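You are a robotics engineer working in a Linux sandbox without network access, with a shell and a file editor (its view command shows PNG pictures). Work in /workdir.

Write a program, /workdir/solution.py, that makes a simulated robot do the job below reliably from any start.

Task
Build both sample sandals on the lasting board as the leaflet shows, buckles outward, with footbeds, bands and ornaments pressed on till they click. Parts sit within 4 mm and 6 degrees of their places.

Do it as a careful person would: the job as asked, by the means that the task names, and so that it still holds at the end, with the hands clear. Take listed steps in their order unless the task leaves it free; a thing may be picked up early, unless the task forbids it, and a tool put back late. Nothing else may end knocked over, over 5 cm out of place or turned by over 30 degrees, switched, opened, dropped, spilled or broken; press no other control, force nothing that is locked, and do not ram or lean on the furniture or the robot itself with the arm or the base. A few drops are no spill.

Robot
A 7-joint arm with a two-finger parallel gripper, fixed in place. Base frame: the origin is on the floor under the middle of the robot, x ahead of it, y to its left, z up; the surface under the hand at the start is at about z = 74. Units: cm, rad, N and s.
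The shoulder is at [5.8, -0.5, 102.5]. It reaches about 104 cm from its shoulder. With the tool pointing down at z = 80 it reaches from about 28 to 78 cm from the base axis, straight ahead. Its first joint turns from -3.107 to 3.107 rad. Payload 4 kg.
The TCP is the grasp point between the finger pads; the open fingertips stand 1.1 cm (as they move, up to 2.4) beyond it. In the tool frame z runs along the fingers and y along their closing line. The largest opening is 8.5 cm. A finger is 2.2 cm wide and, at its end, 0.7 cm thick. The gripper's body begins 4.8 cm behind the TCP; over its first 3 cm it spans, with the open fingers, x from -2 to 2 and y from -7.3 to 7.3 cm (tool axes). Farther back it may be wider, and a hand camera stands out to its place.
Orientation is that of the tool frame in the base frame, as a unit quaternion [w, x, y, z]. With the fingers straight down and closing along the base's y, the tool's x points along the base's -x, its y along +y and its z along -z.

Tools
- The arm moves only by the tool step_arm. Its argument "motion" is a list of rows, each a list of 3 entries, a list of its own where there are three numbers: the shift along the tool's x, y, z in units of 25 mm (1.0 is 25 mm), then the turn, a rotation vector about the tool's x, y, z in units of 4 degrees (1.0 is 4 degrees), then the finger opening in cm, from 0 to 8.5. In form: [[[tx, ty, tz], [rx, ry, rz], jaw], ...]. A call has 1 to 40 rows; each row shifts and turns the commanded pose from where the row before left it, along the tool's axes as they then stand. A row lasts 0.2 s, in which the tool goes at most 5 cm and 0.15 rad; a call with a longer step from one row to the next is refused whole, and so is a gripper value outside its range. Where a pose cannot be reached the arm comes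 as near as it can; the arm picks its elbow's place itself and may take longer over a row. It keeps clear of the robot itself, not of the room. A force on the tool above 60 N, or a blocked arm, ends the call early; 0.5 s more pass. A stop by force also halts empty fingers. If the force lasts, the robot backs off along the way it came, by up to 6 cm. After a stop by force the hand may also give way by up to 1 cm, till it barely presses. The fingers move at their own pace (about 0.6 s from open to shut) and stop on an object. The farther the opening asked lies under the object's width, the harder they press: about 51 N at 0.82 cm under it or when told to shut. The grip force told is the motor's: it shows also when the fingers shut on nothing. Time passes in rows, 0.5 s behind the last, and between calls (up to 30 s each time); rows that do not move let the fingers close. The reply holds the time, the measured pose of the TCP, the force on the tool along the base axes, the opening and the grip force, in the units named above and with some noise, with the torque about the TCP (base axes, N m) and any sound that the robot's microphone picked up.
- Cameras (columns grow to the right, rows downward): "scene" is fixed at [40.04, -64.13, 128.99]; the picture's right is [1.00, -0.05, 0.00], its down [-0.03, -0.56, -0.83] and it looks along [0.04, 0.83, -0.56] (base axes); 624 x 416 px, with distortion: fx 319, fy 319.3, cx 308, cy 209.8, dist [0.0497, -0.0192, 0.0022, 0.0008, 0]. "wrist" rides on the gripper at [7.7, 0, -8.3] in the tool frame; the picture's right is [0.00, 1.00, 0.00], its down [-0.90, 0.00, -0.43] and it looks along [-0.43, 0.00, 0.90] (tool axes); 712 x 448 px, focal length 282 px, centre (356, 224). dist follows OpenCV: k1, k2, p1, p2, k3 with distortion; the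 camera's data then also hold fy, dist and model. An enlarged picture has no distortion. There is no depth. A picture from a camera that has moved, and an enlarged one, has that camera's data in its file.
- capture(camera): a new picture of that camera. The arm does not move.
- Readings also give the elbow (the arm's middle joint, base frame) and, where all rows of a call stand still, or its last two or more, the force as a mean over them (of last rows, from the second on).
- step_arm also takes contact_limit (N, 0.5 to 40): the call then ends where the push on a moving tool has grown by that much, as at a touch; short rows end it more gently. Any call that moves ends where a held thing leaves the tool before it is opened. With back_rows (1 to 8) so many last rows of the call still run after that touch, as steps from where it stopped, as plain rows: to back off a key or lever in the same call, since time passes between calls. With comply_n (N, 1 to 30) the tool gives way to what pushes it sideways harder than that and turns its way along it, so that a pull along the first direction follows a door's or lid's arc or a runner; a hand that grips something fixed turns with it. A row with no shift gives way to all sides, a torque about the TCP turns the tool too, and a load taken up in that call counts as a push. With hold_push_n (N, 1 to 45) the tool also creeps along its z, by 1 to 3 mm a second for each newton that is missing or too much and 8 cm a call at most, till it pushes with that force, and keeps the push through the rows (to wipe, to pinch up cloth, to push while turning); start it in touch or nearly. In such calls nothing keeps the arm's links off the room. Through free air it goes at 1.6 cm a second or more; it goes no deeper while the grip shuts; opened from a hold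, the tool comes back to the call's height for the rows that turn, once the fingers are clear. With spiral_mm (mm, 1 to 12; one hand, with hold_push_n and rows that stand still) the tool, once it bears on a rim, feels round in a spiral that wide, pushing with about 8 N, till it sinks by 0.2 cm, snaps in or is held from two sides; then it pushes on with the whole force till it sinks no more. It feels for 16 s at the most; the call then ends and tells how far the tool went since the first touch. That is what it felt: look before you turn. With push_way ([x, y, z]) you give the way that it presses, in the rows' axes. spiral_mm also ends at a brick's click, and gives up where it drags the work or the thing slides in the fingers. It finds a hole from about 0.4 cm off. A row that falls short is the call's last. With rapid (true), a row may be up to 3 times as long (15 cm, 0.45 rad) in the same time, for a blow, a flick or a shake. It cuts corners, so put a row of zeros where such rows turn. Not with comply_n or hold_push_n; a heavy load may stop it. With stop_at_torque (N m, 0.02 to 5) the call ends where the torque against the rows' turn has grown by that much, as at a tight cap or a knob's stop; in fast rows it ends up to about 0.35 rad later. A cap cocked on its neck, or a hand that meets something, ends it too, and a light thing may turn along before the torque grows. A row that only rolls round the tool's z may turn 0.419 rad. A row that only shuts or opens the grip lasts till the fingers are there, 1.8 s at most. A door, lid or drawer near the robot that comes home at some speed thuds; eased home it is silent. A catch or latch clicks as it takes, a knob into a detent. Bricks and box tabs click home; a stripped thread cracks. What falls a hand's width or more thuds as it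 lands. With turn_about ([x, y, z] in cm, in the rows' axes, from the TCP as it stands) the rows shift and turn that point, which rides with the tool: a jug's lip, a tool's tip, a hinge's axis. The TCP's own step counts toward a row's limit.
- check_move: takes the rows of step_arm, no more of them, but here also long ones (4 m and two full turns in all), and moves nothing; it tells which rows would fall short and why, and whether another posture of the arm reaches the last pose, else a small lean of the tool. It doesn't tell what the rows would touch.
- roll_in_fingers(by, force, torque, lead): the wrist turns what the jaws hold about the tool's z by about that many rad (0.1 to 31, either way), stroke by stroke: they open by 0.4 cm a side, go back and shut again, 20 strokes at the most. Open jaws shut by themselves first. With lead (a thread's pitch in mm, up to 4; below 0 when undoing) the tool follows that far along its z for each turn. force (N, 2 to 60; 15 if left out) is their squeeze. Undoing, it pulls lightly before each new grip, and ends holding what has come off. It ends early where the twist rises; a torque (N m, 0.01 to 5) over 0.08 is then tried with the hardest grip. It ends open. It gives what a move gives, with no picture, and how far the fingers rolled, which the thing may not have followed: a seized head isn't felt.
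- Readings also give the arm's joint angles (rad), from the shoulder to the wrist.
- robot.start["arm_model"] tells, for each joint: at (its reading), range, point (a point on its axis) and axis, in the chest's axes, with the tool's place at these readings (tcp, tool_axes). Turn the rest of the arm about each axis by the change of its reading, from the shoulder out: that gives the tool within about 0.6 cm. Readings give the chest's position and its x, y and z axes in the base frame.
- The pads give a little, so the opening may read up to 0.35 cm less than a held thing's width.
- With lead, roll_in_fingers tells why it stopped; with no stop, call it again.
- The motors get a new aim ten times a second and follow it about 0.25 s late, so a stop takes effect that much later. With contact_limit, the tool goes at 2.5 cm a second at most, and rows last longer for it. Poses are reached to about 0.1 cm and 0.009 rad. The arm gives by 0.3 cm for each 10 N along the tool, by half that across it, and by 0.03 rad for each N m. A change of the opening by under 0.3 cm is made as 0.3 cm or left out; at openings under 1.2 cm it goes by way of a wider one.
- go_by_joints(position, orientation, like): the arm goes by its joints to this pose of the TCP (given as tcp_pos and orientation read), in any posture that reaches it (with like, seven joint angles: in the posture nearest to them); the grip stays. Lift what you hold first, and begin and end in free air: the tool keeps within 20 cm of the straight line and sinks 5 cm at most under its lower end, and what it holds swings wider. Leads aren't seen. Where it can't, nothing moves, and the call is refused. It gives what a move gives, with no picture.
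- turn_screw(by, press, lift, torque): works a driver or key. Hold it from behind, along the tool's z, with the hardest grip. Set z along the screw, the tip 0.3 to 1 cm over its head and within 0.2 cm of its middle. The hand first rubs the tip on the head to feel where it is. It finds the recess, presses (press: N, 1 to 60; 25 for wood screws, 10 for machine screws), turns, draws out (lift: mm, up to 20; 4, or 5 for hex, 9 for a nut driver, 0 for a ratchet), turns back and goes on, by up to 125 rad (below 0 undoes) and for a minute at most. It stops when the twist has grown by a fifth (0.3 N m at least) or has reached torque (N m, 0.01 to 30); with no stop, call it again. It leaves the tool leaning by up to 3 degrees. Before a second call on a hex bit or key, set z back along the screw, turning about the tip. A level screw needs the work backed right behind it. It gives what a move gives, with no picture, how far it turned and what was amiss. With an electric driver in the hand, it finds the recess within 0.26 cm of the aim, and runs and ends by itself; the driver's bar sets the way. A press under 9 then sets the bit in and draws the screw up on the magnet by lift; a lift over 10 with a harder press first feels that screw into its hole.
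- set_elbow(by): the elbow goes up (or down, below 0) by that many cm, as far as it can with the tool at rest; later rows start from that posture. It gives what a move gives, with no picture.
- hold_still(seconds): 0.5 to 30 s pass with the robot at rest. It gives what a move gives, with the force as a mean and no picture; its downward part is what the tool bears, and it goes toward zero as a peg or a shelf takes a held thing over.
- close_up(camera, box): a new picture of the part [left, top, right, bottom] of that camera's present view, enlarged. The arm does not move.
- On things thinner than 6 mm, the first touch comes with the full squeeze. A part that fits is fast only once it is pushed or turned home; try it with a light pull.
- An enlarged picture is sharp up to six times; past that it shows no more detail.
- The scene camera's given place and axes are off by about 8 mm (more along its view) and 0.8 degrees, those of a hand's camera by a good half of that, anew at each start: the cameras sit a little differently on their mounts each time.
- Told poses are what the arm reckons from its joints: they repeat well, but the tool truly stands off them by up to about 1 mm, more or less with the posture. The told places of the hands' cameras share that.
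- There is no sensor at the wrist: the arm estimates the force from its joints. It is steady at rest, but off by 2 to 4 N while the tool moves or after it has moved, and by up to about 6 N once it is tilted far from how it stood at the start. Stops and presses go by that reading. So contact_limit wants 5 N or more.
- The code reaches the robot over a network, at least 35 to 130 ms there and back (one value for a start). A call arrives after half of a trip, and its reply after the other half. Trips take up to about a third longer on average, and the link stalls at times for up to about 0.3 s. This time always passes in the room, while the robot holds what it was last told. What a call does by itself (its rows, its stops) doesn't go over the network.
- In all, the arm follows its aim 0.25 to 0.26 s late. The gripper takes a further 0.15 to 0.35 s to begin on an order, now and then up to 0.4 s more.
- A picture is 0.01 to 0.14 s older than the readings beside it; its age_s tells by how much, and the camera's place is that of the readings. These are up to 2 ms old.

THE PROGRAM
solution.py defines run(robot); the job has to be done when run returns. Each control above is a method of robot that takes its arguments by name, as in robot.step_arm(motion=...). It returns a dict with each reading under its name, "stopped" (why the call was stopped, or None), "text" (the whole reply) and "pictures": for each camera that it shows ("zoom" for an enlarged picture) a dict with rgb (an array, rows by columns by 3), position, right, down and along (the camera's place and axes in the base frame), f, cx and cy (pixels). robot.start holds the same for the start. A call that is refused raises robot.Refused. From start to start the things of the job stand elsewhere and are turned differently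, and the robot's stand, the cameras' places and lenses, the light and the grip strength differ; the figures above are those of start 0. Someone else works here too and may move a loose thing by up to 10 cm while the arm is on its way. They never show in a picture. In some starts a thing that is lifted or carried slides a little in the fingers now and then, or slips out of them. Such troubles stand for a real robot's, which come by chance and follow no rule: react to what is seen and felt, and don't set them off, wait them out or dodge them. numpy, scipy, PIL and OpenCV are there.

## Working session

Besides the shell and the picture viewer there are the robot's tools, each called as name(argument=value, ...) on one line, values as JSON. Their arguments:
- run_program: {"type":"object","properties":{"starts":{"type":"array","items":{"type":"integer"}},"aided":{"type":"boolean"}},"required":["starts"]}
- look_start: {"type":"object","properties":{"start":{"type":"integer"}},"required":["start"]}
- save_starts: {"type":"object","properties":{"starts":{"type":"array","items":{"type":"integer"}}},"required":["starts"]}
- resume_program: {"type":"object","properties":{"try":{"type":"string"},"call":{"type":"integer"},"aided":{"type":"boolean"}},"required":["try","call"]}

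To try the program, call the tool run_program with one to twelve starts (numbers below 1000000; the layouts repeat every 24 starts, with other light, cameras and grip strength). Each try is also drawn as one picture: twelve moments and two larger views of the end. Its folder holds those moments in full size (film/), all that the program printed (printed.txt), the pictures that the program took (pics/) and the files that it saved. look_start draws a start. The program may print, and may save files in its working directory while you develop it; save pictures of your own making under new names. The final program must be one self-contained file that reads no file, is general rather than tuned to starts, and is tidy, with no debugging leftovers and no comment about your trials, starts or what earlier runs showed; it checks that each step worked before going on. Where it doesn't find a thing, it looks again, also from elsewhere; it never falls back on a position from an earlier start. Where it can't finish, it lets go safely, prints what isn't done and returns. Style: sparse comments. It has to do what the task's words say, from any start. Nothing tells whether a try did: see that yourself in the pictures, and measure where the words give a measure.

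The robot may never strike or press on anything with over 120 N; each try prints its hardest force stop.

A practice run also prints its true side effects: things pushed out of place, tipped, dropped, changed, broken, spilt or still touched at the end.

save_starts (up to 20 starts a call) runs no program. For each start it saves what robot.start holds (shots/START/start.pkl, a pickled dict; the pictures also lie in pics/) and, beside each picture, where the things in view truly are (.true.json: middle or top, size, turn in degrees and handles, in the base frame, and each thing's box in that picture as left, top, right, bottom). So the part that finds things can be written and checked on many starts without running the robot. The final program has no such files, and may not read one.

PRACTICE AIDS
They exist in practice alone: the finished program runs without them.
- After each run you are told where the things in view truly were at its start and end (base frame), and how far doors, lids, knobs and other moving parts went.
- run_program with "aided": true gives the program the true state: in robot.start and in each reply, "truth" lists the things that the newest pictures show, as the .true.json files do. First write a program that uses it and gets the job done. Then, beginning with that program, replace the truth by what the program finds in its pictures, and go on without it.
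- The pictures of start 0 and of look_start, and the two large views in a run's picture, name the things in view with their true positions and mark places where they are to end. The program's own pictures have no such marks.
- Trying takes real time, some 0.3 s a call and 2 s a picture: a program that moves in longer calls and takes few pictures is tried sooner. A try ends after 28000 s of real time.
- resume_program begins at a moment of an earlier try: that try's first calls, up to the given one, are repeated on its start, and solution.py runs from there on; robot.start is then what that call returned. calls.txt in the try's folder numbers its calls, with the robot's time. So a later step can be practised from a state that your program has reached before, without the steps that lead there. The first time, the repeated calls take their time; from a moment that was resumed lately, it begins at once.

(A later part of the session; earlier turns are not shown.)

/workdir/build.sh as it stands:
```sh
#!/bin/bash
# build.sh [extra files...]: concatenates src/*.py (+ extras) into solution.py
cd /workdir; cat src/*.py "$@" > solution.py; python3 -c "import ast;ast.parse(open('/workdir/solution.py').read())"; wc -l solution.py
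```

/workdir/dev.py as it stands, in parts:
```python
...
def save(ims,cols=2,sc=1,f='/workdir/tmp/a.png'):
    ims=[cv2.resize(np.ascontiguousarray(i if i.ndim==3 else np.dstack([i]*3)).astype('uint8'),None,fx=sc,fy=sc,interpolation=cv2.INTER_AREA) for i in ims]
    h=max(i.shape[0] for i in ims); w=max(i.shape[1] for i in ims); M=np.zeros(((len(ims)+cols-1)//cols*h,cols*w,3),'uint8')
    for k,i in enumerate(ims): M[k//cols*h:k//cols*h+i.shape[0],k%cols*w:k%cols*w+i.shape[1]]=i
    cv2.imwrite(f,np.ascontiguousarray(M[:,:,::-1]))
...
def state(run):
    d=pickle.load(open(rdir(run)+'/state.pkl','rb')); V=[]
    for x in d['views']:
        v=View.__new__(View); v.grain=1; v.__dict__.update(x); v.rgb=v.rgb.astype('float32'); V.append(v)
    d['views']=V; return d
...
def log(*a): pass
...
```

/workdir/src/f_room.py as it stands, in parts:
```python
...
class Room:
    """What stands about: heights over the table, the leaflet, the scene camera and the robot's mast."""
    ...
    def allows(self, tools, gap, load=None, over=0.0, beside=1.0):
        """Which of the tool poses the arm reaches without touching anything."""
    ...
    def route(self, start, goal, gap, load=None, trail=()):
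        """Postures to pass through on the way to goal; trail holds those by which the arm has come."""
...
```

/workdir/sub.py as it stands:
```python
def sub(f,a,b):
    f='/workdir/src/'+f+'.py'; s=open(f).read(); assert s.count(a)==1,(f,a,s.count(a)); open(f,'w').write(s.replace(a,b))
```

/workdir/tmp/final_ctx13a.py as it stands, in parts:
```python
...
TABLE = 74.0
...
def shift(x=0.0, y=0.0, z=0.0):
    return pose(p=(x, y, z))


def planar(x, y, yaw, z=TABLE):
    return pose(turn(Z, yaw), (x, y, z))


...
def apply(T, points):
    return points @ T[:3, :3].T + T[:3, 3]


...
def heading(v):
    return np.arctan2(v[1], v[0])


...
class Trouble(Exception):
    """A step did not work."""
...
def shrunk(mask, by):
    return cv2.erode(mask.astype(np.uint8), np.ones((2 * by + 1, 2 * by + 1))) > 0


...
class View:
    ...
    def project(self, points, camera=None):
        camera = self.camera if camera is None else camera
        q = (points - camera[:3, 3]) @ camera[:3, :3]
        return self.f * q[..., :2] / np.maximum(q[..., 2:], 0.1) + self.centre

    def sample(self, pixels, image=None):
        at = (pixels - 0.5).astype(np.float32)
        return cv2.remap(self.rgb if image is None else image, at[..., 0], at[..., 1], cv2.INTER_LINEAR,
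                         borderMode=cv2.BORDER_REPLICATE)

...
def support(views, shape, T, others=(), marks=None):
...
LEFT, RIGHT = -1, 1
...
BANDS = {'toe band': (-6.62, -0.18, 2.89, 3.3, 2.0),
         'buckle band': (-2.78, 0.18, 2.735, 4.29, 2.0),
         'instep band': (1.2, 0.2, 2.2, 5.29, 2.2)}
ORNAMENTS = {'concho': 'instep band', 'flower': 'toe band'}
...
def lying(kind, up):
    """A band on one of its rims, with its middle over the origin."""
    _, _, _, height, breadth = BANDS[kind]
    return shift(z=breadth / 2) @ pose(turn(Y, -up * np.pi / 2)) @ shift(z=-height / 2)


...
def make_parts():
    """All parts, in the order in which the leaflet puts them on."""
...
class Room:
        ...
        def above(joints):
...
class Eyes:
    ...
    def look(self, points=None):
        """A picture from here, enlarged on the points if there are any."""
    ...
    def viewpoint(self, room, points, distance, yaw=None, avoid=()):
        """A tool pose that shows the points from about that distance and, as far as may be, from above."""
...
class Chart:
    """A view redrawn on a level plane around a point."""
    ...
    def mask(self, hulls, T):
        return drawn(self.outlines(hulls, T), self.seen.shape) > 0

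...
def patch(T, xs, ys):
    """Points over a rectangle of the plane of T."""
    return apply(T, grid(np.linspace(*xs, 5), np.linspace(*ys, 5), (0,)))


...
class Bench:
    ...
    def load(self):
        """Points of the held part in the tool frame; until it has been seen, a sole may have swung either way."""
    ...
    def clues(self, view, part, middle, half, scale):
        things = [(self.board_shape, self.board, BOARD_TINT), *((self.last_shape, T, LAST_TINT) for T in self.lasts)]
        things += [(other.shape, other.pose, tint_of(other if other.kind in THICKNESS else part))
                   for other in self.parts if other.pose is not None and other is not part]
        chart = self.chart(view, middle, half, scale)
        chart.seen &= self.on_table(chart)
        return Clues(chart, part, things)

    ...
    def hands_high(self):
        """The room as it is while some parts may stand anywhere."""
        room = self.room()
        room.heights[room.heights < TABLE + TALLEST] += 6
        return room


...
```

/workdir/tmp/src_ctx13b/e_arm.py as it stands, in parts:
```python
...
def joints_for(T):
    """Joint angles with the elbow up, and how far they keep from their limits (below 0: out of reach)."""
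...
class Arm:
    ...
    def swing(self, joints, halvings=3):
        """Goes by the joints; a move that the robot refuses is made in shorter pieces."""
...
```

```bash
cd /workdir && cat > tmp/fc3.py <<'E'
exec(open('dev.py').read())
R=pickle.load(open('tmp/fc.pkl','rb'))
for kind in ORNAMENTS:
  for side in ('left','right'):
    S=[r for r in R if r['kind']==kind and r['side']==side and r['share']>0.6]
    print(kind,side,len(S))
    for name,f in [('median',lambda r:np.median(r['col'][r['mask'],2])),('p35',lambda r:np.percentile(r['col'][r['mask'],2],35)),('p25',lambda r:np.percentile(r['col'][r['mask'],2],25)),
        ('rim',lambda r:np.median(r['col'][r['mask']&~shrunk(r['mask'],2),2])),('rim25',lambda r:np.percentile(r['col'][r['mask']&~shrunk(r['mask'],3),2],25))]:
        v=np.array([f(r) for r in S]); o=np.argsort(v)
        print('  ',name,np.round(v[o[:5]],2),np.round(np.median(v),2),np.round(v[o[-5:]],2),S[o[0]]['run'],S[o[-1]]['run'])
ims=[]
for kind in ORNAMENTS:
  for side in ('left','right'):
    S=[r for r in R if r['kind']==kind and r['side']==side and r['share']>0.6]
    S.sort(key=lambda r:np.median(r['col'][r['mask'],2]))
    for r in S[:7]+S[-7:]: ims.append(np.clip(r['rgb'],0,255)[10:50,10:50])
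save(ims,14,2.2)
E
python3 tmp/fc3.py
```

```text
concho left 108
   median [-1.15 -1.1  -1.02 -0.98 -0.96] -0.87 [-0.85 -0.85 -0.85 -0.84 -0.84] 056_start514 037_start50
   p35 [-1.17 -1.16 -1.05 -1.01 -1.  ] -0.91 [-0.89 -0.89 -0.89 -0.88 -0.88] 056_start514 037_start51
   p25 [-1.2  -1.19 -1.07 -1.04 -1.03] -0.93 [-0.91 -0.91 -0.91 -0.9  -0.9 ] 056_start514 056_start515
   rim [-1.04 -1.02 -0.91 -0.9  -0.89] -0.83 [-0.8  -0.8  -0.79 -0.79 -0.68] 056_start514 037_start50
   rim25 [-1.2  -1.17 -1.05 -1.05 -1.04] -0.94 [-0.91 -0.91 -0.91 -0.9  -0.89] 056_start514 037_start50
concho right 113
   median [-0.21 -0.18 -0.17 -0.13 -0.08] -0.01 [-0.01 -0.   -0.   -0.    0.01] 041_start58 054_start306
   p35 [-0.23 -0.22 -0.2  -0.17 -0.12] -0.02 [-0.01 -0.01 -0.01 -0.01 -0.  ] 041_start58 054_start306
   p25 [-0.25 -0.24 -0.22 -0.19 -0.15] -0.03 [-0.02 -0.02 -0.02 -0.02 -0.02] 041_start58 060_start1000
   rim [-0.15 -0.15 -0.14 -0.08 -0.05] -0.02 [-0.01 -0.01 -0.01 -0.01  0.02] 041_start58 054_start306
   rim25 [-0.23 -0.22 -0.2  -0.19 -0.18] -0.03 [-0.02 -0.02 -0.02 -0.02 -0.02] 041_start58 056_start509
flower left 110
   median [-0.39 -0.27 -0.27 -0.12 -0.1 ] -0.05 [0.04 0.07 0.07 0.1  0.13] 045_start68 045_start63
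   p35 [-0.47 -0.41 -0.29 -0.14 -0.11] -0.06 [-0.02 -0.02 -0.    0.    0.03] 045_start68 062_start548
   p25 [-0.67 -0.66 -0.31 -0.15 -0.12] -0.08 [-0.06 -0.06 -0.05 -0.04 -0.04] 045_start68 037_start51
   rim [-0.46 -0.39 -0.22 -0.1  -0.1 ] -0.06 [-0.01 -0.01  0.    0.01  0.05] 045_start68 062_start548
   rim25 [-0.61 -0.6  -0.27 -0.13 -0.11] -0.07 [-0.03 -0.03 -0.03 -0.02 -0.  ] 062_start548 062_start548
flower right 105
   median [-1.57 -1.44 -1.43 -1.32 -1.21] -0.81 [-0.58 -0.57 -0.57 -0.51 -0.5 ] 056_start514 062_start551
   p35 [-1.59 -1.54 -1.46 -1.37 -1.22] -0.85 [-0.62 -0.61 -0.6  -0.54 -0.54] 056_start514 062_start551
   p25 [-1.61 -1.56 -1.49 -1.41 -1.23] -0.9 [-0.78 -0.77 -0.77 -0.74 -0.57] 056_start514 041_start58
   rim [-1.37 -1.21 -1.17 -1.11 -1.08] -0.82 [-0.62 -0.61 -0.6  -0.53 -0.42] 056_start514 041_start58
   rim25 [-1.61 -1.55 -1.46 -1.39 -1.23] -0.88 [-0.74 -0.74 -0.71 -0.65 -0.52] 056_start514 041_start58
```

View /workdir/tmp/a.png

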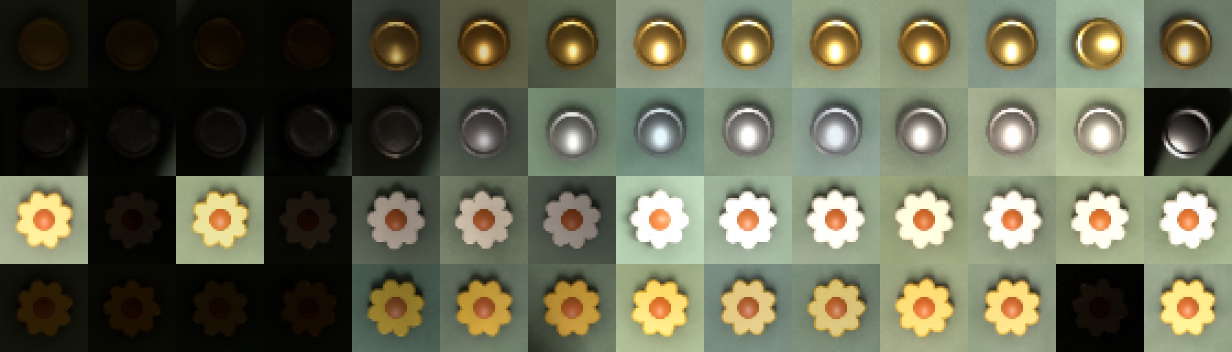

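```bash
cd /workdir && cat > tmp/fc4.py <<'E'
exec(open('dev.py').read())
import re
from multiprocessing import Pool
PARTS={p.name:p for p in make_parts()}
def one(rd):
    run=os.path.basename(rd); out=[]
    try: d=state(run)
    except Exception as e: return out
    V={v.call:v for v in d['views']}; n=int(run.split('start')[1])
    for l in open(rd+'/log.txt'):
        m=re.match(r'\[(\d+)\] identify (left|right) (.*?) \((.*?),(.*?),(.*?) y(.*?) t(.*?)\) (.*)',l)
        if not m or int(m[1]) not in V: continue
        kind=m[3]
        if kind in ORNAMENTS or float(m[9])<0.6: continue
        v=V[int(m[1])]; p=PARTS[m[2]+' '+kind]; best=None
        for rest in (p.rests[:1] if float(m[8])<5 else [lying(kind,1),lying(kind,-1)]):
            y0=heading(rest[:,1]); T=planar(0,0,np.radians(float(m[7]))-y0)@rest; T[:2,3]=float(m[4]),float(m[5])
            try: s=support([v],p.shape,T)
            except Trouble: continue
            if best is None or s>best[0]: best=s,T
        if best is None or best[0]<0.5: continue
        T=best[1]
        ch=Chart(v,Room(d['camera'],d['leaflet']),d['table'],np.r_[apply(T,p.points).mean(0)[:2],TABLE+1],5,10)
        mk=ch.mask(p.shape.hulls,T)
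        rgb=v.sample(v.project(ch.points))
        out.append(dict(run=run,call=int(m[1]),side=m[2],kind=kind,b=np.median(ch.colours[mk,2]),rgb=rgb.astype('uint8'),shaded=ch.shaded))
    return out
if __name__=='__main__':
    rds=[r for r in sorted(glob.glob('runs/*')) if os.path.exists(r+'/state.pkl') and os.path.exists(r+'/log.txt') and int(os.path.basename(r)[:3])>=37]
    with Pool(2) as P: R=sum(P.map(one,rds,1),[])
    ims=[]
    for side in ('left','right'):
        S=sorted([r for r in R if r['side']==side],key=lambda r:r['b']); print(side,len(S),np.round([r['b'] for r in S[:6]+S[-6:]],2),np.median([r['b'] for r in S]))
        ims+=[r['rgb'] for r in S[:6]+S[-6:]]
    save(ims,12,1)
E
python3 tmp/fc4.py; cat src/hh_fallen.py
```

```text
left 330 [-1.   -1.   -0.9  -0.89 -0.78 -0.77 -0.27 -0.08 -0.07 -0.06 -0.06 -0.04] -0.4734062
right 325 [0.16 0.17 0.18 0.18 0.19 0.19 0.65 0.66 0.67 0.68 0.71 0.72] 0.26896238


# ---------------------------------------------------------------- finding a part that has fallen

def hue_gap(colours, tint):
    """How far colours are from the tint, or from a deeper shade of it."""
    seen, hue = (np.subtract(colour, BOARD_TINT)[..., 1:] * (2.5, 1) for colour in (colours, tint))
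    depth = np.clip(seen @ hue / (hue @ hue), 1, 2)
    return np.linalg.norm(seen - depth[..., None] * hue, axis=-1)


class Clues:
    """What a chart shows of a part's colour, and of edges, that the known things do not account for.

    things: the shape, pose and colour of each known thing, the low ones first.
    """

    def __init__(self, chart, part, things):
        self.chart, scale, tint = chart, chart.scale, tint_of(part)
        tolerance = 0.1 + 0.35 * hue_gap(BOARD_TINT, tint)
        alike, lines = np.zeros((2, *chart.seen.shape), np.uint8)
        for shape, T, other in things:
            outlines = chart.outlines(shape.hulls, T)
            alike[drawn(outlines, alike.shape) > 0] = hue_gap(other, tint) < 1.3 * tolerance
            cv2.polylines(lines, [np.round(outline).astype(np.int32) for outline in outlines], True, 1)
        alike, clear = swollen(alike, 0.3 * scale), ~swollen(~chart.seen, 0.3 * scale)
        coloured = (hue_gap(chart.colours, tint) < tolerance) | chart.glare & (tint[0] > PALE)
        coloured = cv2.medianBlur(coloured.astype(np.uint8), 3) > 0
        edges = cv2.Canny(np.clip(128 + 100 * chart.colours, 0, 255).astype(np.uint8), 30, 70) > 0
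        edges &= clear & ~swollen(lines, 0.25 * scale)
        signs = coloured & clear & (~alike | swollen(edges, 0.15 * scale))
        self.density = cv2.GaussianBlur(signs.astype(np.float32), (0, 0), part.size / 4 * scale)
        self.blind = (coloured & alike) | ~clear
        self.to_signs, self.to_edges = (cv2.distanceTransform((~mask).astype(np.uint8), cv2.DIST_L2, 3) / scale
                                        for mask in (signs, edges))

    def at(self, image, points):
        pixels = np.clip((self.chart.pixels(points) + 0.5).astype(np.int32), 0, len(image) - 1)
        return image[pixels[..., 1], pixels[..., 0]]

    def peaks(self):
        """Places where signs of the part gather, and how densely."""
        highest = (self.density > 0.06) & (self.density == cv2.dilate(self.density, np.ones((9, 9))))
        return list(zip(self.chart.points[highest], self.density[highest]))

    def agreement(self, blur):
        colour, edge = (1 / (1 + (distance / blur) ** 2) for distance in (self.to_signs, self.to_edges))
        return np.maximum(colour, 0.6 * self.blind) + edge


def likely_poses(clues, ground, part, place, count=320):
    """Tumbles the part about the place till it agrees with the clues; returns the best of the different outcomes."""
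    random, shape, size = np.random.default_rng(0), part.shape, part.size
    middle = shape.points.mean(0)
    some = random.permutation(np.flatnonzero(~shape.marks & ~shape.smooth))[:80]
    points, faces = shape.points[some] - middle, (shape.faces_a[some], shape.faces_b[some])
    R = Rotation.from_quat(random.normal(size=(count, 4))).as_matrix()
    p = place + random.normal(0, size / 12, (count, 3))
    # Some of the candidates keep to the ways in which the part rests on a level surface.
    level = np.arange(24 * len(part.rests)).reshape(-1, 24)
    R[level] = turn(Z, np.radians(range(0, 360, 15))) @ np.array(part.rests)[:, None, :3, :3]

    def rating(R, p, images):
        world = points @ np.swapaxes(R, 1, 2) + p[:, None]
        total = -np.clip((ground.height(world) - world[..., 2]).max(1) - 0.1, 0, 1)
        for c, image in zip(clues, images):
            eye = ((c.chart.view.camera[:3, 3] - p)[:, None] @ R)[:, 0]
            facing = (eye @ faces[0].T > 0) | (eye @ faces[1].T > 0)
            total += (c.at(image, world) * facing).sum(1) / (facing.sum(1) + 1) / len(clues)
        return total

    for blur in np.geomspace(size / 10, 0.08, 4):
        images = [c.agreement(blur) for c in clues]
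        score = rating(R, p, images)
        for _ in range(70):
            moves, turns = random.normal(size=(2, count, 3)) * random.uniform(0.1, 1.2, (2, count, 1)) * blur
            turns[level, :2] = 0
            new_R, new_p = Rotation.from_rotvec(turns * 2.5 / size).as_matrix() @ R, p + moves
            new_score = rating(new_R, new_p, images)
            better = new_score > score
            R[better], p[better], score[better] = new_R[better], new_p[better], new_score[better]
    outcomes = pose(R, p) @ shift(*-middle)
    poses = [outcomes[group[score[group].argmax()]] for group in level]
    for T in outcomes[np.argsort(-score)[:120]]:
        if len(poses) < len(level) + 4 and all(mismatch(part, T, other).max() > 0.4 for other in poses):
            poses.append(T)
    return poses


def mismatch(part, A, B):
    """How far apart two poses of a part are at most: sideways, and in height."""
    errors = [np.abs(apply(A, part.points) - apply(B @ turned, part.points)) for turned in part.symmetries]
    return np.array(min((np.linalg.norm(error[:, :2], axis=1).max(), error[:, 2].max()) for error in errors))


def meeting_point(clues, ground, part, place):
    """The point near the place at which the signs in the different views meet."""
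    across = np.arange(-3 - part.size / 4, 3.1 + part.size / 4, 0.3)
    spots = grid(place[0] + across, place[1] + across, np.arange(TABLE + 0.5, TABLE + 10, 0.3))
    density = np.sort([c.at(c.density, spots) for c in clues], 0)[:-1].prod(0)
    density *= np.abs(spots[:, 2] - ground.height(spots) - 1.5) < 3
    return spots[density.argmax()]


def spot_fallen(views, ground, part, guesses, others):
    """The pose near one of the guesses that fits the views best, and how well."""
    middle, size = shift(*part.shape.points.mean(0)), part.size
    other_way = OVERTURNED @ shift(z=0.3) if part.kind in ORNAMENTS else pose(HALF_TURN)
    fits = [(None, 0, 0)]
    for guess in guesses:
        for T in [guess, guess @ other_way][:1 + (part.kind in (*ORNAMENTS, 'buckle band'))]:
            with contextlib.suppress(Trouble):
                T = fit(views, part.shape, T, [0.2] * 3 + [0.4 / size] * 3, middle, others)[0]
                centre = (T @ middle)[:3, 3]
                if centre[2] < ground.height(centre) - 0.15 or part.kind in THICKNESS and T[2, 2] < 0:
                    continue
                # Each view sees it a little elsewhere.
                alone = [fit([view], part.shape, T, [0.1] * 3 + [0.01] * 3, middle, others, False) for view in views]
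                share = np.mean([share for _, share in alone])
                marks = np.mean([support([view], part.shape, S, others, True) for view, (S, _) in zip(views, alone)])
                # The soles have one outline; only their pegs, holes and slots tell them apart.
                if marks > 0.4 or part.kind not in THICKNESS:
                    fits.append((T, share, share + 0.5 * marks))
    log('fallen', *[(round(T[2, 2], 2), round(a, 2), round(b, 2)) for T, a, b in sorted(fits[1:], key=lambda f: -f[2])[:6]])  #DEV
    return max(fits, key=lambda found: found[2])[:2]
```

View /workdir/tmp/a.png

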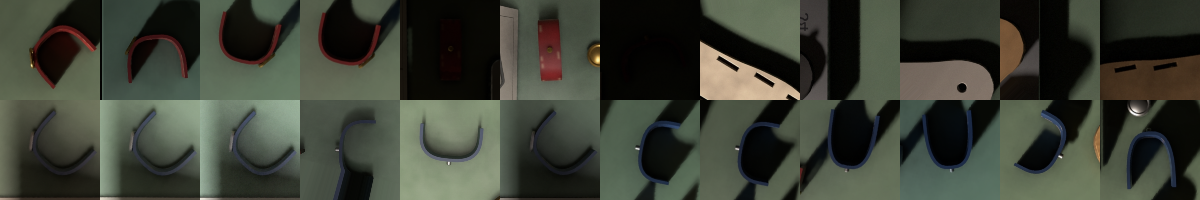

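```bash
cd /workdir && sed -i 's|        ims+=\[r\[.rgb.\] for r in S\[:6\]+S\[-6:\]\]|        print([(r["run"],r["call"]) for r in S[-6:]])|; s|    save(ims,12,1)||' tmp/fc4.py && python3 tmp/fc4.py; cat tmp/mr.py; grep -n "identify.*flower" runs/045_start68/log.txt
```

```text
left 330 [-1.   -1.   -0.9  -0.89 -0.78 -0.77 -0.27 -0.08 -0.07 -0.06 -0.06 -0.04] -0.4734062
[('054_start58', 144), ('041_start58', 182), ('041_start58', 220), ('041_start58', 58), ('041_start58', 432), ('041_start58', 214)]
right 325 [0.16 0.17 0.18 0.18 0.19 0.19 0.65 0.66 0.67 0.68 0.71 0.72] 0.26896238
[('056_start514', 222), ('054_start58', 314), ('054_start58', 327), ('055_start335', 261), ('054_start306', 248), ('054_start306', 235)]
exec(open('dev.py').read())
from multiprocessing import Pool
import collections
def job(a):
    run,seed=a; c=pickle.load(open(rdir(run)+'/cks.pkl','rb')); b=light(run,min(c)); rng=np.random.default_rng(seed); out=[]
    side=1 if b.board[1,3]>0 else -1
    for cam in ((40,49.6*side,128.7),(22.5,49.6*side,128.7),(40,64.4*side,128.7),(40,-49.6*side,128.7),(5,49.6*side,128.7),(40,49.6*side,144.7)):
        b.camera=np.array(cam); room=b.room(); P=[]
        while len(P)<N:
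            kind=rng.integers(4); part=rng.choice([q for q in b.parts if q.pose is not None]); p=part.pose[:3,3]
            if rng.random()<.5: p=np.r_[np.array(cam[:2])+rng.normal(0,14,2),TABLE]
            if cv2.pointPolygonTest(b.edge.astype('float32'),(float(p[0]),float(p[1])),False)<0: continue
            try:
                if kind==0:
                    here=free_costs(b.room(part),part,part.pose)
                    if np.isinf(here).all(): continue
                    g=np.argsort(here+rng.uniform(0,1,len(here)))[0]; T=shift(z=RISE)@part.pose@part.grasps[g]; name='grasp'
                elif kind==1:
                    tools=fingertip_poses(p*[1,1,0]+75*Z,[rng.uniform(0,6.3)]); T=first_allowed(room,tools,OPEN,[0*Z,3.5*Z]) if len(tools) else None
                    if T is None: continue
                    T=shift(z=3.5)@T; name='drag'
                else:
                    r,d=((18,42),(6,27))[kind-2]; b.arm.joints=P[-1][1] if P else b.arm.joints
                    T=b.eyes.viewpoint(room,patch(shift(*p[:2],TABLE),(-r,r),(-r,r)),d); name='view%d'%d
            except Trouble: continue
            P.append((name,joints_for(T)[0]))
        for (n1,j1),(n2,j2) in itertools.permutations(P,2):
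            if rng.random()>3/N: continue
            t=time.time()
            try: way=room.route(j1,j2,OPEN); res=len(way); low=min([min(room.arm_clearance(j),*[x[0] for x in room.hand_clearance(links(j)[2][None],OPEN)]) for j in way[:-1]],default=9)
            except Trouble: res=low=0
            out.append((run,cam,n1,n2,j1,j2,res,time.time()-t,low))
    return out
N=int(sys.argv[1])
if __name__=='__main__':
    runs=['062_start540','062_start541','062_start544','062_start546','062_start550','062_start551','065_start1112','058_start531']
    with Pool(2) as Q: R=sum(Q.map(job,[(r,k) for k,r in enumerate(runs)]),[])
    pickle.dump(R,open('tmp/mr.pkl','wb'))
    print(len(R),'hops',sorted(collections.Counter(r[6] for r in R).items()))
    print('stuck',collections.Counter((r[1],r[2],r[3]) for r in R if r[6]==0).most_common(12))
    print('time',np.percentile([r[7] for r in R],[50,90,99,100]).round(2),'lowest stop',np.sort([r[8] for r in R if r[6]])[:8].round(1))
25:[21] identify left flower (47.87,55.58,74.00 y117.5 t0.0) 1.0
41:[32] identify left flower (47.02,0.57,74.00 y125.5 t0.0) 1.0
59:[46] identify right flower (47.89,55.58,74.00 y117.5 t0.0) 1.0
```

```bash
cd /workdir && cp -r src tmp/src_ctx14a && python3 - <<'E'
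from sub import sub
sub('h_find','''    blue = np.median(chart.colours[chart.mask(shape.hulls, T), 2])
    side = LEFT if {'concho': blue < -0.35, 'flower': blue > -0.45}.get(kind, blue < -0.02) else RIGHT
    return next((part for part in parts if (part.kind, part.side) == (kind, side)), None), T, share
''','''    side = side_by_colour(chart, kind, chart.mask(shape.hulls, T))
    return next((part for part in parts if (part.kind, part.side) == (kind, side)), None), T, share
''')
sub('h_find','''def identify(chart''','''def side_by_colour(chart, kind, mask):
    """The left sandal gets the red bands, the gold concho and the white flower."""
    if kind in BANDS:
        return LEFT if np.median(chart.colours[mask, 2]) < -0.02 else RIGHT
    # A glint can wash out the top, but not the rim.
    yellow = np.percentile(chart.colours[mask & ~shrunk(mask, 0.3 * chart.scale), 2], 25) < -0.4
    return LEFT if yellow == (kind == 'concho') else RIGHT


def identify(chart''')
sub('g_eyes','''    def viewpoint(self, room, points, distance, yaw=None, avoid=()):
        """A tool pose that shows the points from about that distance and, as far as may be, from above."""''','''    def viewpoints(self, room, points, distance, yaw=None, avoid=()):
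        """Tool poses that show the points from about that distance and, as far as may be, from above; best first."""''')
sub('g_eyes','''        for some in np.array_split(np.argsort(cost), len(cost) // 100 + 1):
            good = some[room.allows(tools[some], self.arm.gap, over=2.0, beside=2.2)]
            if len(good):
                return tools[good[0]]
        raise Trouble('there is no place to look from')
''','''        offered = []
        for some in np.array_split(np.argsort(cost), len(cost) // 100 + 1):
            for k in some[room.allows(tools[some], self.arm.gap, over=2.0, beside=2.2)]:
                if len(offered) < 4 and all(np.linalg.norm(eyes[k] - other) > 8 for other in offered):
                    offered.append(eyes[k])
                    yield tools[k]
''')
sub('f_room','''        """Postures to pass through on the way to goal; trail holds those by which the arm has come."""''','''        """Postures that lead to goal, if there is a way; trail holds those by which the arm has come."""''')
sub('f_room','''                raise Trouble('there is no free way for the arm')
''','''                return None
''')
sub('i_bench','''    def go(self, target):
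        arm = self.arm
        for joints in self.room().route(arm.joints, joints_for(target)[0], arm.gap, self.load(), self.trail[-2:]):
            self.trail.append(arm.joints)
            if arm.swing(joints):
                raise Trouble(f'the arm stopped on its way: {arm.stopped}')

    def look_at(self, points, distance, **wishes):
        self.go(self.eyes.viewpoint(self.room(), points, distance, **wishes))
        return self.eyes.look(points)
''','''    def go_to_any(self, targets):
        """Goes to the first of the tool poses to which there is a free way."""
        arm, room = self.arm, self.room()
        ways = (room.route(arm.joints, joints_for(tool)[0], arm.gap, self.load(), self.trail[-2:]) for tool in targets)
        way = next(filter(None, ways), None)
        if way is None:
            raise Trouble('there is no free way for the arm')
        for joints in way:
            self.trail.append(arm.joints)
            if arm.swing(joints):
                raise Trouble(f'the arm stopped on its way: {arm.stopped}')

    def go(self, target):
        self.go_to_any([target])

    def look_at(self, points, distance, room=None, **wishes):
        self.go_to_any(self.eyes.viewpoints(room or self.room(), points, distance, **wishes))
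        return self.eyes.look(points)
''')
sub('i_bench','''        self.go(self.eyes.viewpoint(self.hands_high(), patch(shift(*place), *[(-radius, radius)] * 2), 27))
        chart = self.chart(self.eyes.look(patch(shift(*place), *[(-radius, radius)] * 2)), place, radius + 1, 10)
''','''        view = self.look_at(patch(shift(*place), *[(-radius, radius)] * 2), 27, self.hands_high())
        chart = self.chart(view, place, radius + 1, 10)
''')
sub('i_bench','''            self.go(self.eyes.viewpoint(self.hands_high(), area, 20 + radius, avoid=[c.chart.view for c in clues]))
            clues.append(self.clues(self.eyes.look(area), part, place, radius + 4, 12))
''','''            view = self.look_at(area, 20 + radius, self.hands_high(), avoid=[c.chart.view for c in clues])
            clues.append(self.clues(view, part, place, radius + 4, 12))
''')
E
grep -n "viewpoint" src/*.py; grep -n "def shrunk" -A4 src/*.py; cat src/j_plan.py src/e_arm.py
```

```text
src/g_eyes.py:58:    def viewpoints(self, room, points, distance, yaw=None, avoid=()):
src/i_bench.py:77:        self.go_to_any(self.eyes.viewpoints(room or self.room(), points, distance, **wishes))
src/b_shapes.py:111:def shrunk(mask, by):
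src/b_shapes.py-112-    return cv2.erode(mask.astype(np.uint8), np.ones((2 * by + 1, 2 * by + 1))) > 0
src/b_shapes.py-113-
src/b_shapes.py-114-
src/b_shapes.py-115-def swollen(mask, radius):


# ---------------------------------------------------------------- choosing grasps

RISE = 6.5
REGRASP_COST = 2.0
PRESS_GAP = 0.8
THIN = 1.0


def opening(width):
    return min(OPEN, round(width + 1.4, 1))


def corner_heights(tools, widths):
    """How high the lowest corner of the gripping fingers is."""
    across, aside, along, height = np.moveaxis(tools[..., 2, :], -1, 0)
    return height + fingertip(widths - 0.2) * along - 1.1 * np.abs(across) - widths / 2 * np.abs(aside)


def reach_costs(part, places, lean_cost=1.0):
    """The cost of each grasp of the part at each place, as far as the arm and the surface under the part go."""
    tools = places[:, None] @ part.grasps
    floor = (places[:, 2, :3] @ part.points.T).min(1) + places[:, 2, 3]
    fine = ((tools[..., 2, 2] < -0.47) & (np.abs(tools[..., 2, 1]) < 0.5)
            & (corner_heights(tools, part.widths) > floor[:, None] + 0.1)
            & (tools[..., 2, :] @ [10, 0, -7.9, 1] > TABLE + 0.6)
            & ((part.widths > THIN) | (np.abs(places[:, 2, :1]) > 0.9)))
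    costs = np.full(fine.shape, np.inf)
    if fine.any():
        (low, slack), (high, more) = joints_for(tools[fine]), joints_for(shift(z=RISE) @ tools[fine])
        slack = np.where(np.abs(high - low).max(1) < 0.7, np.minimum(slack, more), -1)
        costs[fine] = np.where(slack > 0, 4 * np.maximum(0.25 - slack, 0), np.inf)
    return costs + part.costs + lean_cost * np.arccos(np.clip(-tools[..., 2, 2], -1, 1)) ** 2


def free_costs(room, part, place, lean_cost=1.0):
    """The cost of each grasp of the part at one place, infinite where the arm or the hand would touch something."""
    costs = reach_costs(part, place[None], lean_cost)[0]
    for width in np.unique(part.widths):
        some = np.isfinite(costs) & (part.widths == width)
        if some.any():
            tools = place @ part.grasps[some]
            snug = np.where(room.allows(tools, opening(width) + 0.8 * (opening(width) < 7.7)), 0, 0.3)
            costs[some] += np.where(room.allows(tools, opening(width)), snug, np.inf)
    return costs


def elbow_room(room, edge):
    """For each cell of the table, how far away the nearest thing is."""
    taken = (room.heights > TABLE + 0.1) | (drawn([(edge + EXTENT) / CELL], room.heights.shape) == 0)
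    foot = apply(room.leaflet, grid((1.5, LEAFLET_SIDE[-1, 0]), (-LEAFLET_WIDTH / 2, LEAFLET_WIDTH / 2), (0,)))
    taken |= drawn([(hull_of(foot) + EXTENT) / CELL], taken.shape) > 0
    return cv2.distanceTransform((~taken).astype(np.uint8), cv2.DIST_L2, 3) * CELL


def spare_places(room, part, edge):
    """Poses in which the part could be put down on the table for another grasp, and what each costs."""
    clear = elbow_room(room, edge)
    spots = grid(np.arange(-90, 90, 2.0), np.arange(-90, 90, 2.0), (0,))
    radius = np.linalg.norm(spots[:, :2] - SHOULDER[:2], axis=1)
    keep = (radius > 36) & (radius < 84) & (clear[tuple(cells(spots).T[::-1])] > 2.5)
    spots, radius = spots[keep], radius[keep]
    # A part that slips out of the fingers may skid some way, so it is kept from the table's edge.
    risks = np.maximum(2 - KDTree(resample(edge, 2.0)[0]).query(spots)[0] / 10, 0)
    places, costs = [], []
    as_it_is = [part.set_down(part.pose[:3, :3])] * (part.kind not in THICKNESS and not part.lies_flat(part.pose))
    for rest, yaw in itertools.product(part.rests + as_it_is, np.radians(range(0, 360, 15))):
        turned = planar(0, 0, yaw) @ rest
        at = cells(spots[:, None] + apply(turned, part.bulk))
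        margin = clear[at[..., 1], at[..., 0]].min(1)
        cost = (np.exp(-margin / 2) + np.abs(radius - 56) / 60 + risks
                + np.linalg.norm(spots[:, :2] - part.pose[:2, 3], axis=1) / 70)
        cost[margin < 1.2] = np.inf
        for _ in range(10):
            if not np.isfinite(cost).any():
                break
            best = cost.argmin()
            places.append(shift(*spots[best]) @ turned)
            costs.append(cost[best])
            cost[np.linalg.norm(spots - spots[best], axis=1) < 8] = np.inf
    return np.array(places).reshape(-1, 4, 4), np.array(costs)


def plan_transfer(room, part, here, final, edge):
    """The first move on the cheapest way to the part's seat: a grasp, and where to put it down (None: on its seat).

    here and final are the costs of the grasps where the part lies and on its seat. With no way, the grasp is None.
    """
    if (here + final).min() < REGRASP_COST + final.min() + 0.7:
        return (here + final).argmin(), None
    if not np.isfinite(here).any() or not np.isfinite(final).any():
        return None, None
    places, extra = spare_places(room, part, edge)
    there, checked = reach_costs(part, places)[:, part.twins].min(1), np.zeros(len(places), bool)
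    for _ in range(400):
        holding, resting = [final], []
        for _ in range(3 * (len(places) > 0)):
            resting.append((there + holding[-1]).min(1) + extra + REGRASP_COST)
            holding.append((there + resting[-1][:, None]).min(0))
        totals = here + np.array(holding)
        stops, first = np.unravel_index(totals.argmin(), totals.shape)
        if np.isinf(totals.min()):
            break
        way, grasp = [], first
        for left in range(stops - 1, -1, -1):
            way.append((there[:, grasp] + resting[left]).argmin())
            grasp = (there[way[-1]] + holding[left]).argmin()
        if not way:
            return first, None
        if checked[way].all():
            turned = free_costs(room, part, places[way[0]])[part.twins[:, first]].argmin()
            return first, places[way[0]] @ part.symmetries[turned]
        for k in way:
            there[k], checked[k] = free_costs(room, part, places[k])[part.twins].min(0), True
    return None, None


def fingertip_poses(point, yaws):
    """Tool poses, upright ones first, that set the nearly shut fingertips on a point of a level surface."""
    lean, yaw = grid(np.radians(sorted(range(-42, 61, 3), key=abs)), yaws).T
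    R = pointing_down(yaw, lean)
    tools = pose(R, point + 1.1 * np.sign(lean)[:, None] * R[..., 0] - fingertip(PRESS_GAP) * R[..., 2])
    return tools[joints_for(tools)[1] > 0]


def first_allowed(room, tools, gap, moves, load=None):
    """The first of the tool poses from which each of the moves leads to a free pose."""
    for some in np.array_split(tools, len(tools) // 40 + 1):
        for move in moves:
            some = some[room.allows(shift(*move) @ some, gap, load)]
        if len(some):
            return some[0]
    return None


def dragged(part, spot, way):
    """The poses through which the part goes when a spot of it is dragged by way; it trails behind that spot."""
    middle = apply(part.pose, part.shape.points.mean(0))
    lever = np.linalg.norm((middle - spot)[:2]) + 0.01
    angle = (heading(spot - middle) - heading(way) + np.pi) % (2 * np.pi) - np.pi
    share = np.linspace(0, 1, 9)[1:]
    turned = (2 * np.arctan(np.tan(angle / 2) * np.exp(-share * np.linalg.norm(way) / lever)) - angle) * (lever > 2.5)
    return pose(turn(Z, turned), spot + share[:, None] * way) @ shift(*-spot) @ part.pose


def plan_drag(room, part, final, edge, worst):
    """A tool pose on top of the part and a shift that drags it to where its grasp costs less than worst."""
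    clear, alone = elbow_room(room, edge), Room(room.camera)
    alone.add(part.shape, part.pose)
    spots = apply(part.pose, grid((-7.2, 0, 4.5) if part.kind in THICKNESS else (0,), (0,), part.top[2:]))

    def margin(places):
        at = cells(part.bulk @ np.swapaxes(places[:, :3, :3], 1, 2) + places[:, None, :3, 3])
        return clear[at[..., 1], at[..., 0]].min(1)

    options, now = [], margin(part.pose[None])[0]
    for spot, yaw, length in itertools.product(spots, np.radians(range(0, 360, 20)), (5, 9, 14)):
        way = length * turn(Z, yaw) @ X
        places = dragged(part, spot, way)
        if margin(places).min() >= min(now - 0.2, 0.8) and margin(places)[-1] > 1.2:
            cost = (reach_costs(part, places[-1:])[0] + final).min()
            options.append((cost + length / 20 + np.exp(-margin(places)[-1] / 1.5), spot, way, places[-1]))
    for cost, spot, way, place in sorted(options, key=lambda option: option[0]):
        if cost < worst:
            tools = fingertip_poses(spot, heading(spot - SHOULDER) + np.radians(range(-90, 270, 30)))
            tools = tools[alone.hand_clearance(shift(z=0.2) @ tools, PRESS_GAP)[0] > 0]
            tool = first_allowed(room, tools, PRESS_GAP, [0 * Z, RISE * Z, way / 2, way, way + 3 * Z])
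            if tool is not None and (free_costs(room, part, place) + final).min() < worst:
                return tool, way
    return None


def plan_shove(room, part):
    """A tool pose beside the part and a shift that topples it or pushes it into the open."""
    points = apply(part.pose, part.shape.points)
    top = points[points[:, 2] > points[:, 2].max() - 0.5]
    alone = Room(room.camera)
    alone.add(part.shape, part.pose)
    ways = turn(Z, np.radians(range(0, 360, 15))) @ X
    paths = points + np.arange(1, 7)[:, None, None] * ways[:, None, None]
    blocked = ((room.height(paths) > paths[..., 2] + 0.3) | (room.to_leaflet(paths) < 1)).mean((1, 2))
    radius = np.linalg.norm((points.mean(0) + 4 * ways - SHOULDER)[:, :2], axis=1)
    face_down = ways @ part.pose[:3, 2] * (part.kind not in BANDS)
    costs = (6 * blocked + np.ptp(points @ ways.T, axis=0) / part.size + np.abs(radius - 56) / 15 + face_down
             + np.random.default_rng(part.shoves).uniform(0, 0.4 * part.shoves, len(ways)))
    for way, run_up in itertools.product(ways[np.argsort(costs)], (2.0, 3.0, 4.5)):
        first = top[(top @ way).argmin()]
        spot = (first + top.mean(0)) / 2
        spot = np.r_[(spot - way * (run_up + (spot - first) @ way))[:2], top[:, 2].max() - 0.6]
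        tools = fingertip_poses(spot, heading(way) + np.radians(range(0, 360, 45)))
        tools = tools[alone.hand_clearance(tools, PRESS_GAP)[0] > 0]
        way = way * (run_up + 2.5)
        tool = first_allowed(room, tools, PRESS_GAP, [0 * Z, way, way / 2, RISE * Z, way + RISE * Z])
        if tool is not None:
            return tool, way
    raise Trouble('it can neither be gripped nor pushed')


# ---------------------------------------------------------------- the arm

SHOULDER = np.array([6.0, 0.0, 102.48])
UPPER, FORE, HAND = 42.08, 31.44, 30.95
HALF_TURN = np.diag([-1.0, -1.0, 1.0])
OPEN = 8.5
GIVE = np.array([0.02, 0.02, 0.06])  # cm for each N


def pointing_down(yaw, pitch=0.0):
    """Tool axes with the camera's side towards yaw and the fingers leaning that way by pitch."""
    return turn(Z, yaw) @ np.diag([1.0, -1.0, -1.0]) @ turn(Y, pitch)


def joints_for(T):
    """Joint angles with the elbow up, and how far they keep from their limits (below 0: out of reach)."""
    R = T[..., :3, :3]
    d = T[..., :3, 3] - HAND * R[..., 2] - SHOULDER
    q1 = np.arctan2(d[..., 1], d[..., 0])
    q4 = np.arccos(np.clip(((d ** 2).sum(-1) - UPPER ** 2 - FORE ** 2) / (2 * UPPER * FORE), -1, 1))
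    q2 = (np.arctan2(np.hypot(d[..., 0], d[..., 1]), d[..., 2])
          - np.arctan2(FORE * np.sin(q4), UPPER + FORE * np.cos(q4)))
    M = np.swapaxes(turn(Z, q1) @ turn(Y, q2 + q4), -1, -2) @ R @ HALF_TURN
    sign = np.where(np.abs(np.arctan2(M[..., 1, 2], M[..., 0, 2])) < 2.3, 1, -1)
    q5 = -np.arctan2(sign * M[..., 1, 2], sign * M[..., 0, 2])
    q6 = sign * np.arccos(np.clip(M[..., 2, 2], -1, 1))
    q7 = -np.arctan2(sign * M[..., 2, 1], -sign * M[..., 2, 0])
    slack = np.min([q4 - 0.3, 2.4 - q4, 1.95 - np.abs(q6), np.abs(q6) - 0.12, 2.85 - np.abs(q7), 2.8 - np.abs(q1)], 0)
    return np.stack([q1, q2, 0 * q1, q4, q5, q6, q7], -1), slack


def links(q):
    """Elbow, wrist and tool pose at the joint angles q."""
    R = turn(Z, q[..., 0]) @ turn(Y, q[..., 1])
    elbow = SHOULDER + UPPER * R[..., 2]
    R = R @ turn(Z, -q[..., 2]) @ turn(Y, q[..., 3])
    wrist = elbow + FORE * R[..., 2]
    R = R @ turn(Z, -q[..., 4]) @ turn(Y, q[..., 5]) @ turn(Z, -q[..., 6]) @ HALF_TURN
    return elbow, wrist, pose(R, wrist + HAND * R[..., 2])


def tool_pose(reply):
    return pose(Rotation.from_quat(np.roll(reply['orientation'], -1)).as_matrix(), reply['tcp_pos'])


class Arm:
    """The robot's controls, with the latest readings and the pose last asked for."""

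    def __init__(self, robot):
        self.robot, self.jaw, self.clicks, self.unloaded = robot, OPEN, 0, np.zeros(3)
        self.note(robot.start, tool_pose(robot.start))

    def note(self, reply, aim):
        self.tool, self.joints = tool_pose(reply), np.array(reply['joint angles'])
        self.force, self.gap = np.array(reply['contact_force']), reply['finger_gap']
        self.stopped, self.squeezing = reply['stopped'], reply['finger_force'] > 5
        self.aim = self.tool if self.stopped else aim
        self.clicks += reply['text'].partition('heard:')[2].count('snap')
        return self.stopped

    def glide(self, target=None, jaw=None, step=2.0, rest=0, **options):
        """Goes straight to target in rows of at most step; returns why it stopped early, if it did."""
        target = self.aim if target is None else target
        self.jaw = self.jaw if jaw is None else jaw
        whole = untwist(inv(self.aim) @ target)
        count = int(np.clip(np.ceil(max(np.linalg.norm(whole[:3]) / step, np.linalg.norm(whole[3:]) / 0.08)),
                            1, 40 - rest))
        poses = [twist(whole * k / count) for k in range(count + 1)]
        moves = [untwist(inv(a) @ b) for a, b in zip(poses, poses[1:])] + [np.zeros(6)] * rest
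        rows = [[(v[:3] / 2.5).tolist(), (np.degrees(v[3:]) / 4).tolist(), float(self.jaw)] for v in moves]
        start = self.aim
        if self.note(self.robot.step_arm(motion=rows, **options), target) and 'as far along' in self.stopped:
            done = apply(inv(start), self.tool[:3, 3]) @ whole[:3] / (whole[:3] @ whole[:3] + 1e-6)
            self.aim = start @ twist(whole * np.clip(done, 0, 1))
        return self.stopped

    def grip(self, jaw):
        return self.glide(jaw=float(np.clip(jaw, 0, OPEN)), rest=2)

    def move(self, target, **options):
        if self.glide(target, **options):
            raise Trouble(f'the arm {self.stopped}')

    def lift_off(self, height):
        """Draws up the empty fingers; after a press the robot may stop once, taking them for loaded."""
        target = shift(z=height) @ self.aim
        if self.glide(target):
            self.move(target)

    def touch(self, target, step=0.15, near=0.45):
        """Goes slowly towards target until something is felt; the force is noisy, so a touch must repeat."""
        self.unloaded, last = self.force, None
        for _ in range(4):
            if self.glide(target, step=step, contact_limit=6) and 'as was asked' not in self.stopped:
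                raise Trouble(f'the arm {self.stopped}')
            repeated = last is not None and apart(self.tool, last)[0] < 0.2
            if not self.stopped or repeated or apart(self.tool, target)[0] < near:
                return
            last = self.tool

    def press(self, limit, floor):
        """Pushes down, harder while nothing gives, until it clicks, reaches floor or slides off; then eases off."""
        clicks, level, first, force = self.clicks, self.aim[:3, :3], self.tool, min(12, limit)
        for _ in range(14):
            height, missing = self.tool[2, 3], force * Z - (self.force - self.unloaded)
            if (height < floor or self.clicks > clicks or (force == limit and missing[2] < 2)
                    or np.linalg.norm((self.tool - first)[:2, 3]) > 0.35):
                break
            if self.glide(pose(first[:3, :3] @ self.tool[:3, :3].T @ self.aim[:3, :3],
                               self.aim[:3, 3] - np.clip(missing * GIVE, -0.7, 0.7)), step=0.25, rest=1):
                break
            if height - self.tool[2, 3] < 0.15:
                force = min(force + 7, limit)
        self.glide(pose(level, self.tool[:3, 3]), step=1.0)

    def feel_round(self, force):
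        """Feels round in a small spiral for the hole under the held part."""
        reply = self.robot.step_arm(motion=[[[0, 0, 0], [0, 0, 0], float(self.jaw)]] * 2, hold_push_n=force,
                                    spiral_mm=3, push_way=(-self.tool[2, :3]).tolist())
        self.note(reply, self.aim + pose(p=reply['tcp_pos']) - pose(p=self.tool[:3, 3]))

    def swing(self, joints, halvings=3):
        """Goes by the joints; a move that the robot refuses is made in shorter pieces."""
        target = links(joints)[2]
        orientation = np.roll(Rotation.from_matrix(target[:3, :3]).as_quat(), 1)
        try:
            reply = self.robot.go_by_joints(position=target[:3, 3].tolist(), orientation=orientation.tolist(),
                                            like=joints.tolist())
        except self.robot.Refused:
            if not halvings:
                return self.glide(target)
            return self.swing((self.joints + joints) / 2, halvings - 1) or self.swing(joints, halvings - 1)
        return self.note(reply, target)
```

```bash
cd /workdir && python3 - <<'E'
from sub import sub
sub('h_find','shrunk(mask, 0.3 * chart.scale)','shrunk(mask, round(0.3 * chart.scale))')
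E
cat > tmp/fc5.py <<'E'
exec(open('dev.py').read())
R=pickle.load(open('tmp/fc.pkl','rb'))
class C: pass
for r in R:
    c=C(); c.colours=r['col']; c.scale=10
    s=side_by_colour(c,r['kind'],r['mask'])
    if (s==LEFT)!=(r['side']=='left'): print(r['run'],r['call'],r['kind'],r['side'],r['share'])
E
python3 tmp/fc5.py; ./build.sh tmp/dbg.py; awk 'length>120' src/*.py | grep -v DEV
```

```text
045_start68 21 flower left 1.0
062_start548 44 flower left 1.0
2442 solution.py
```

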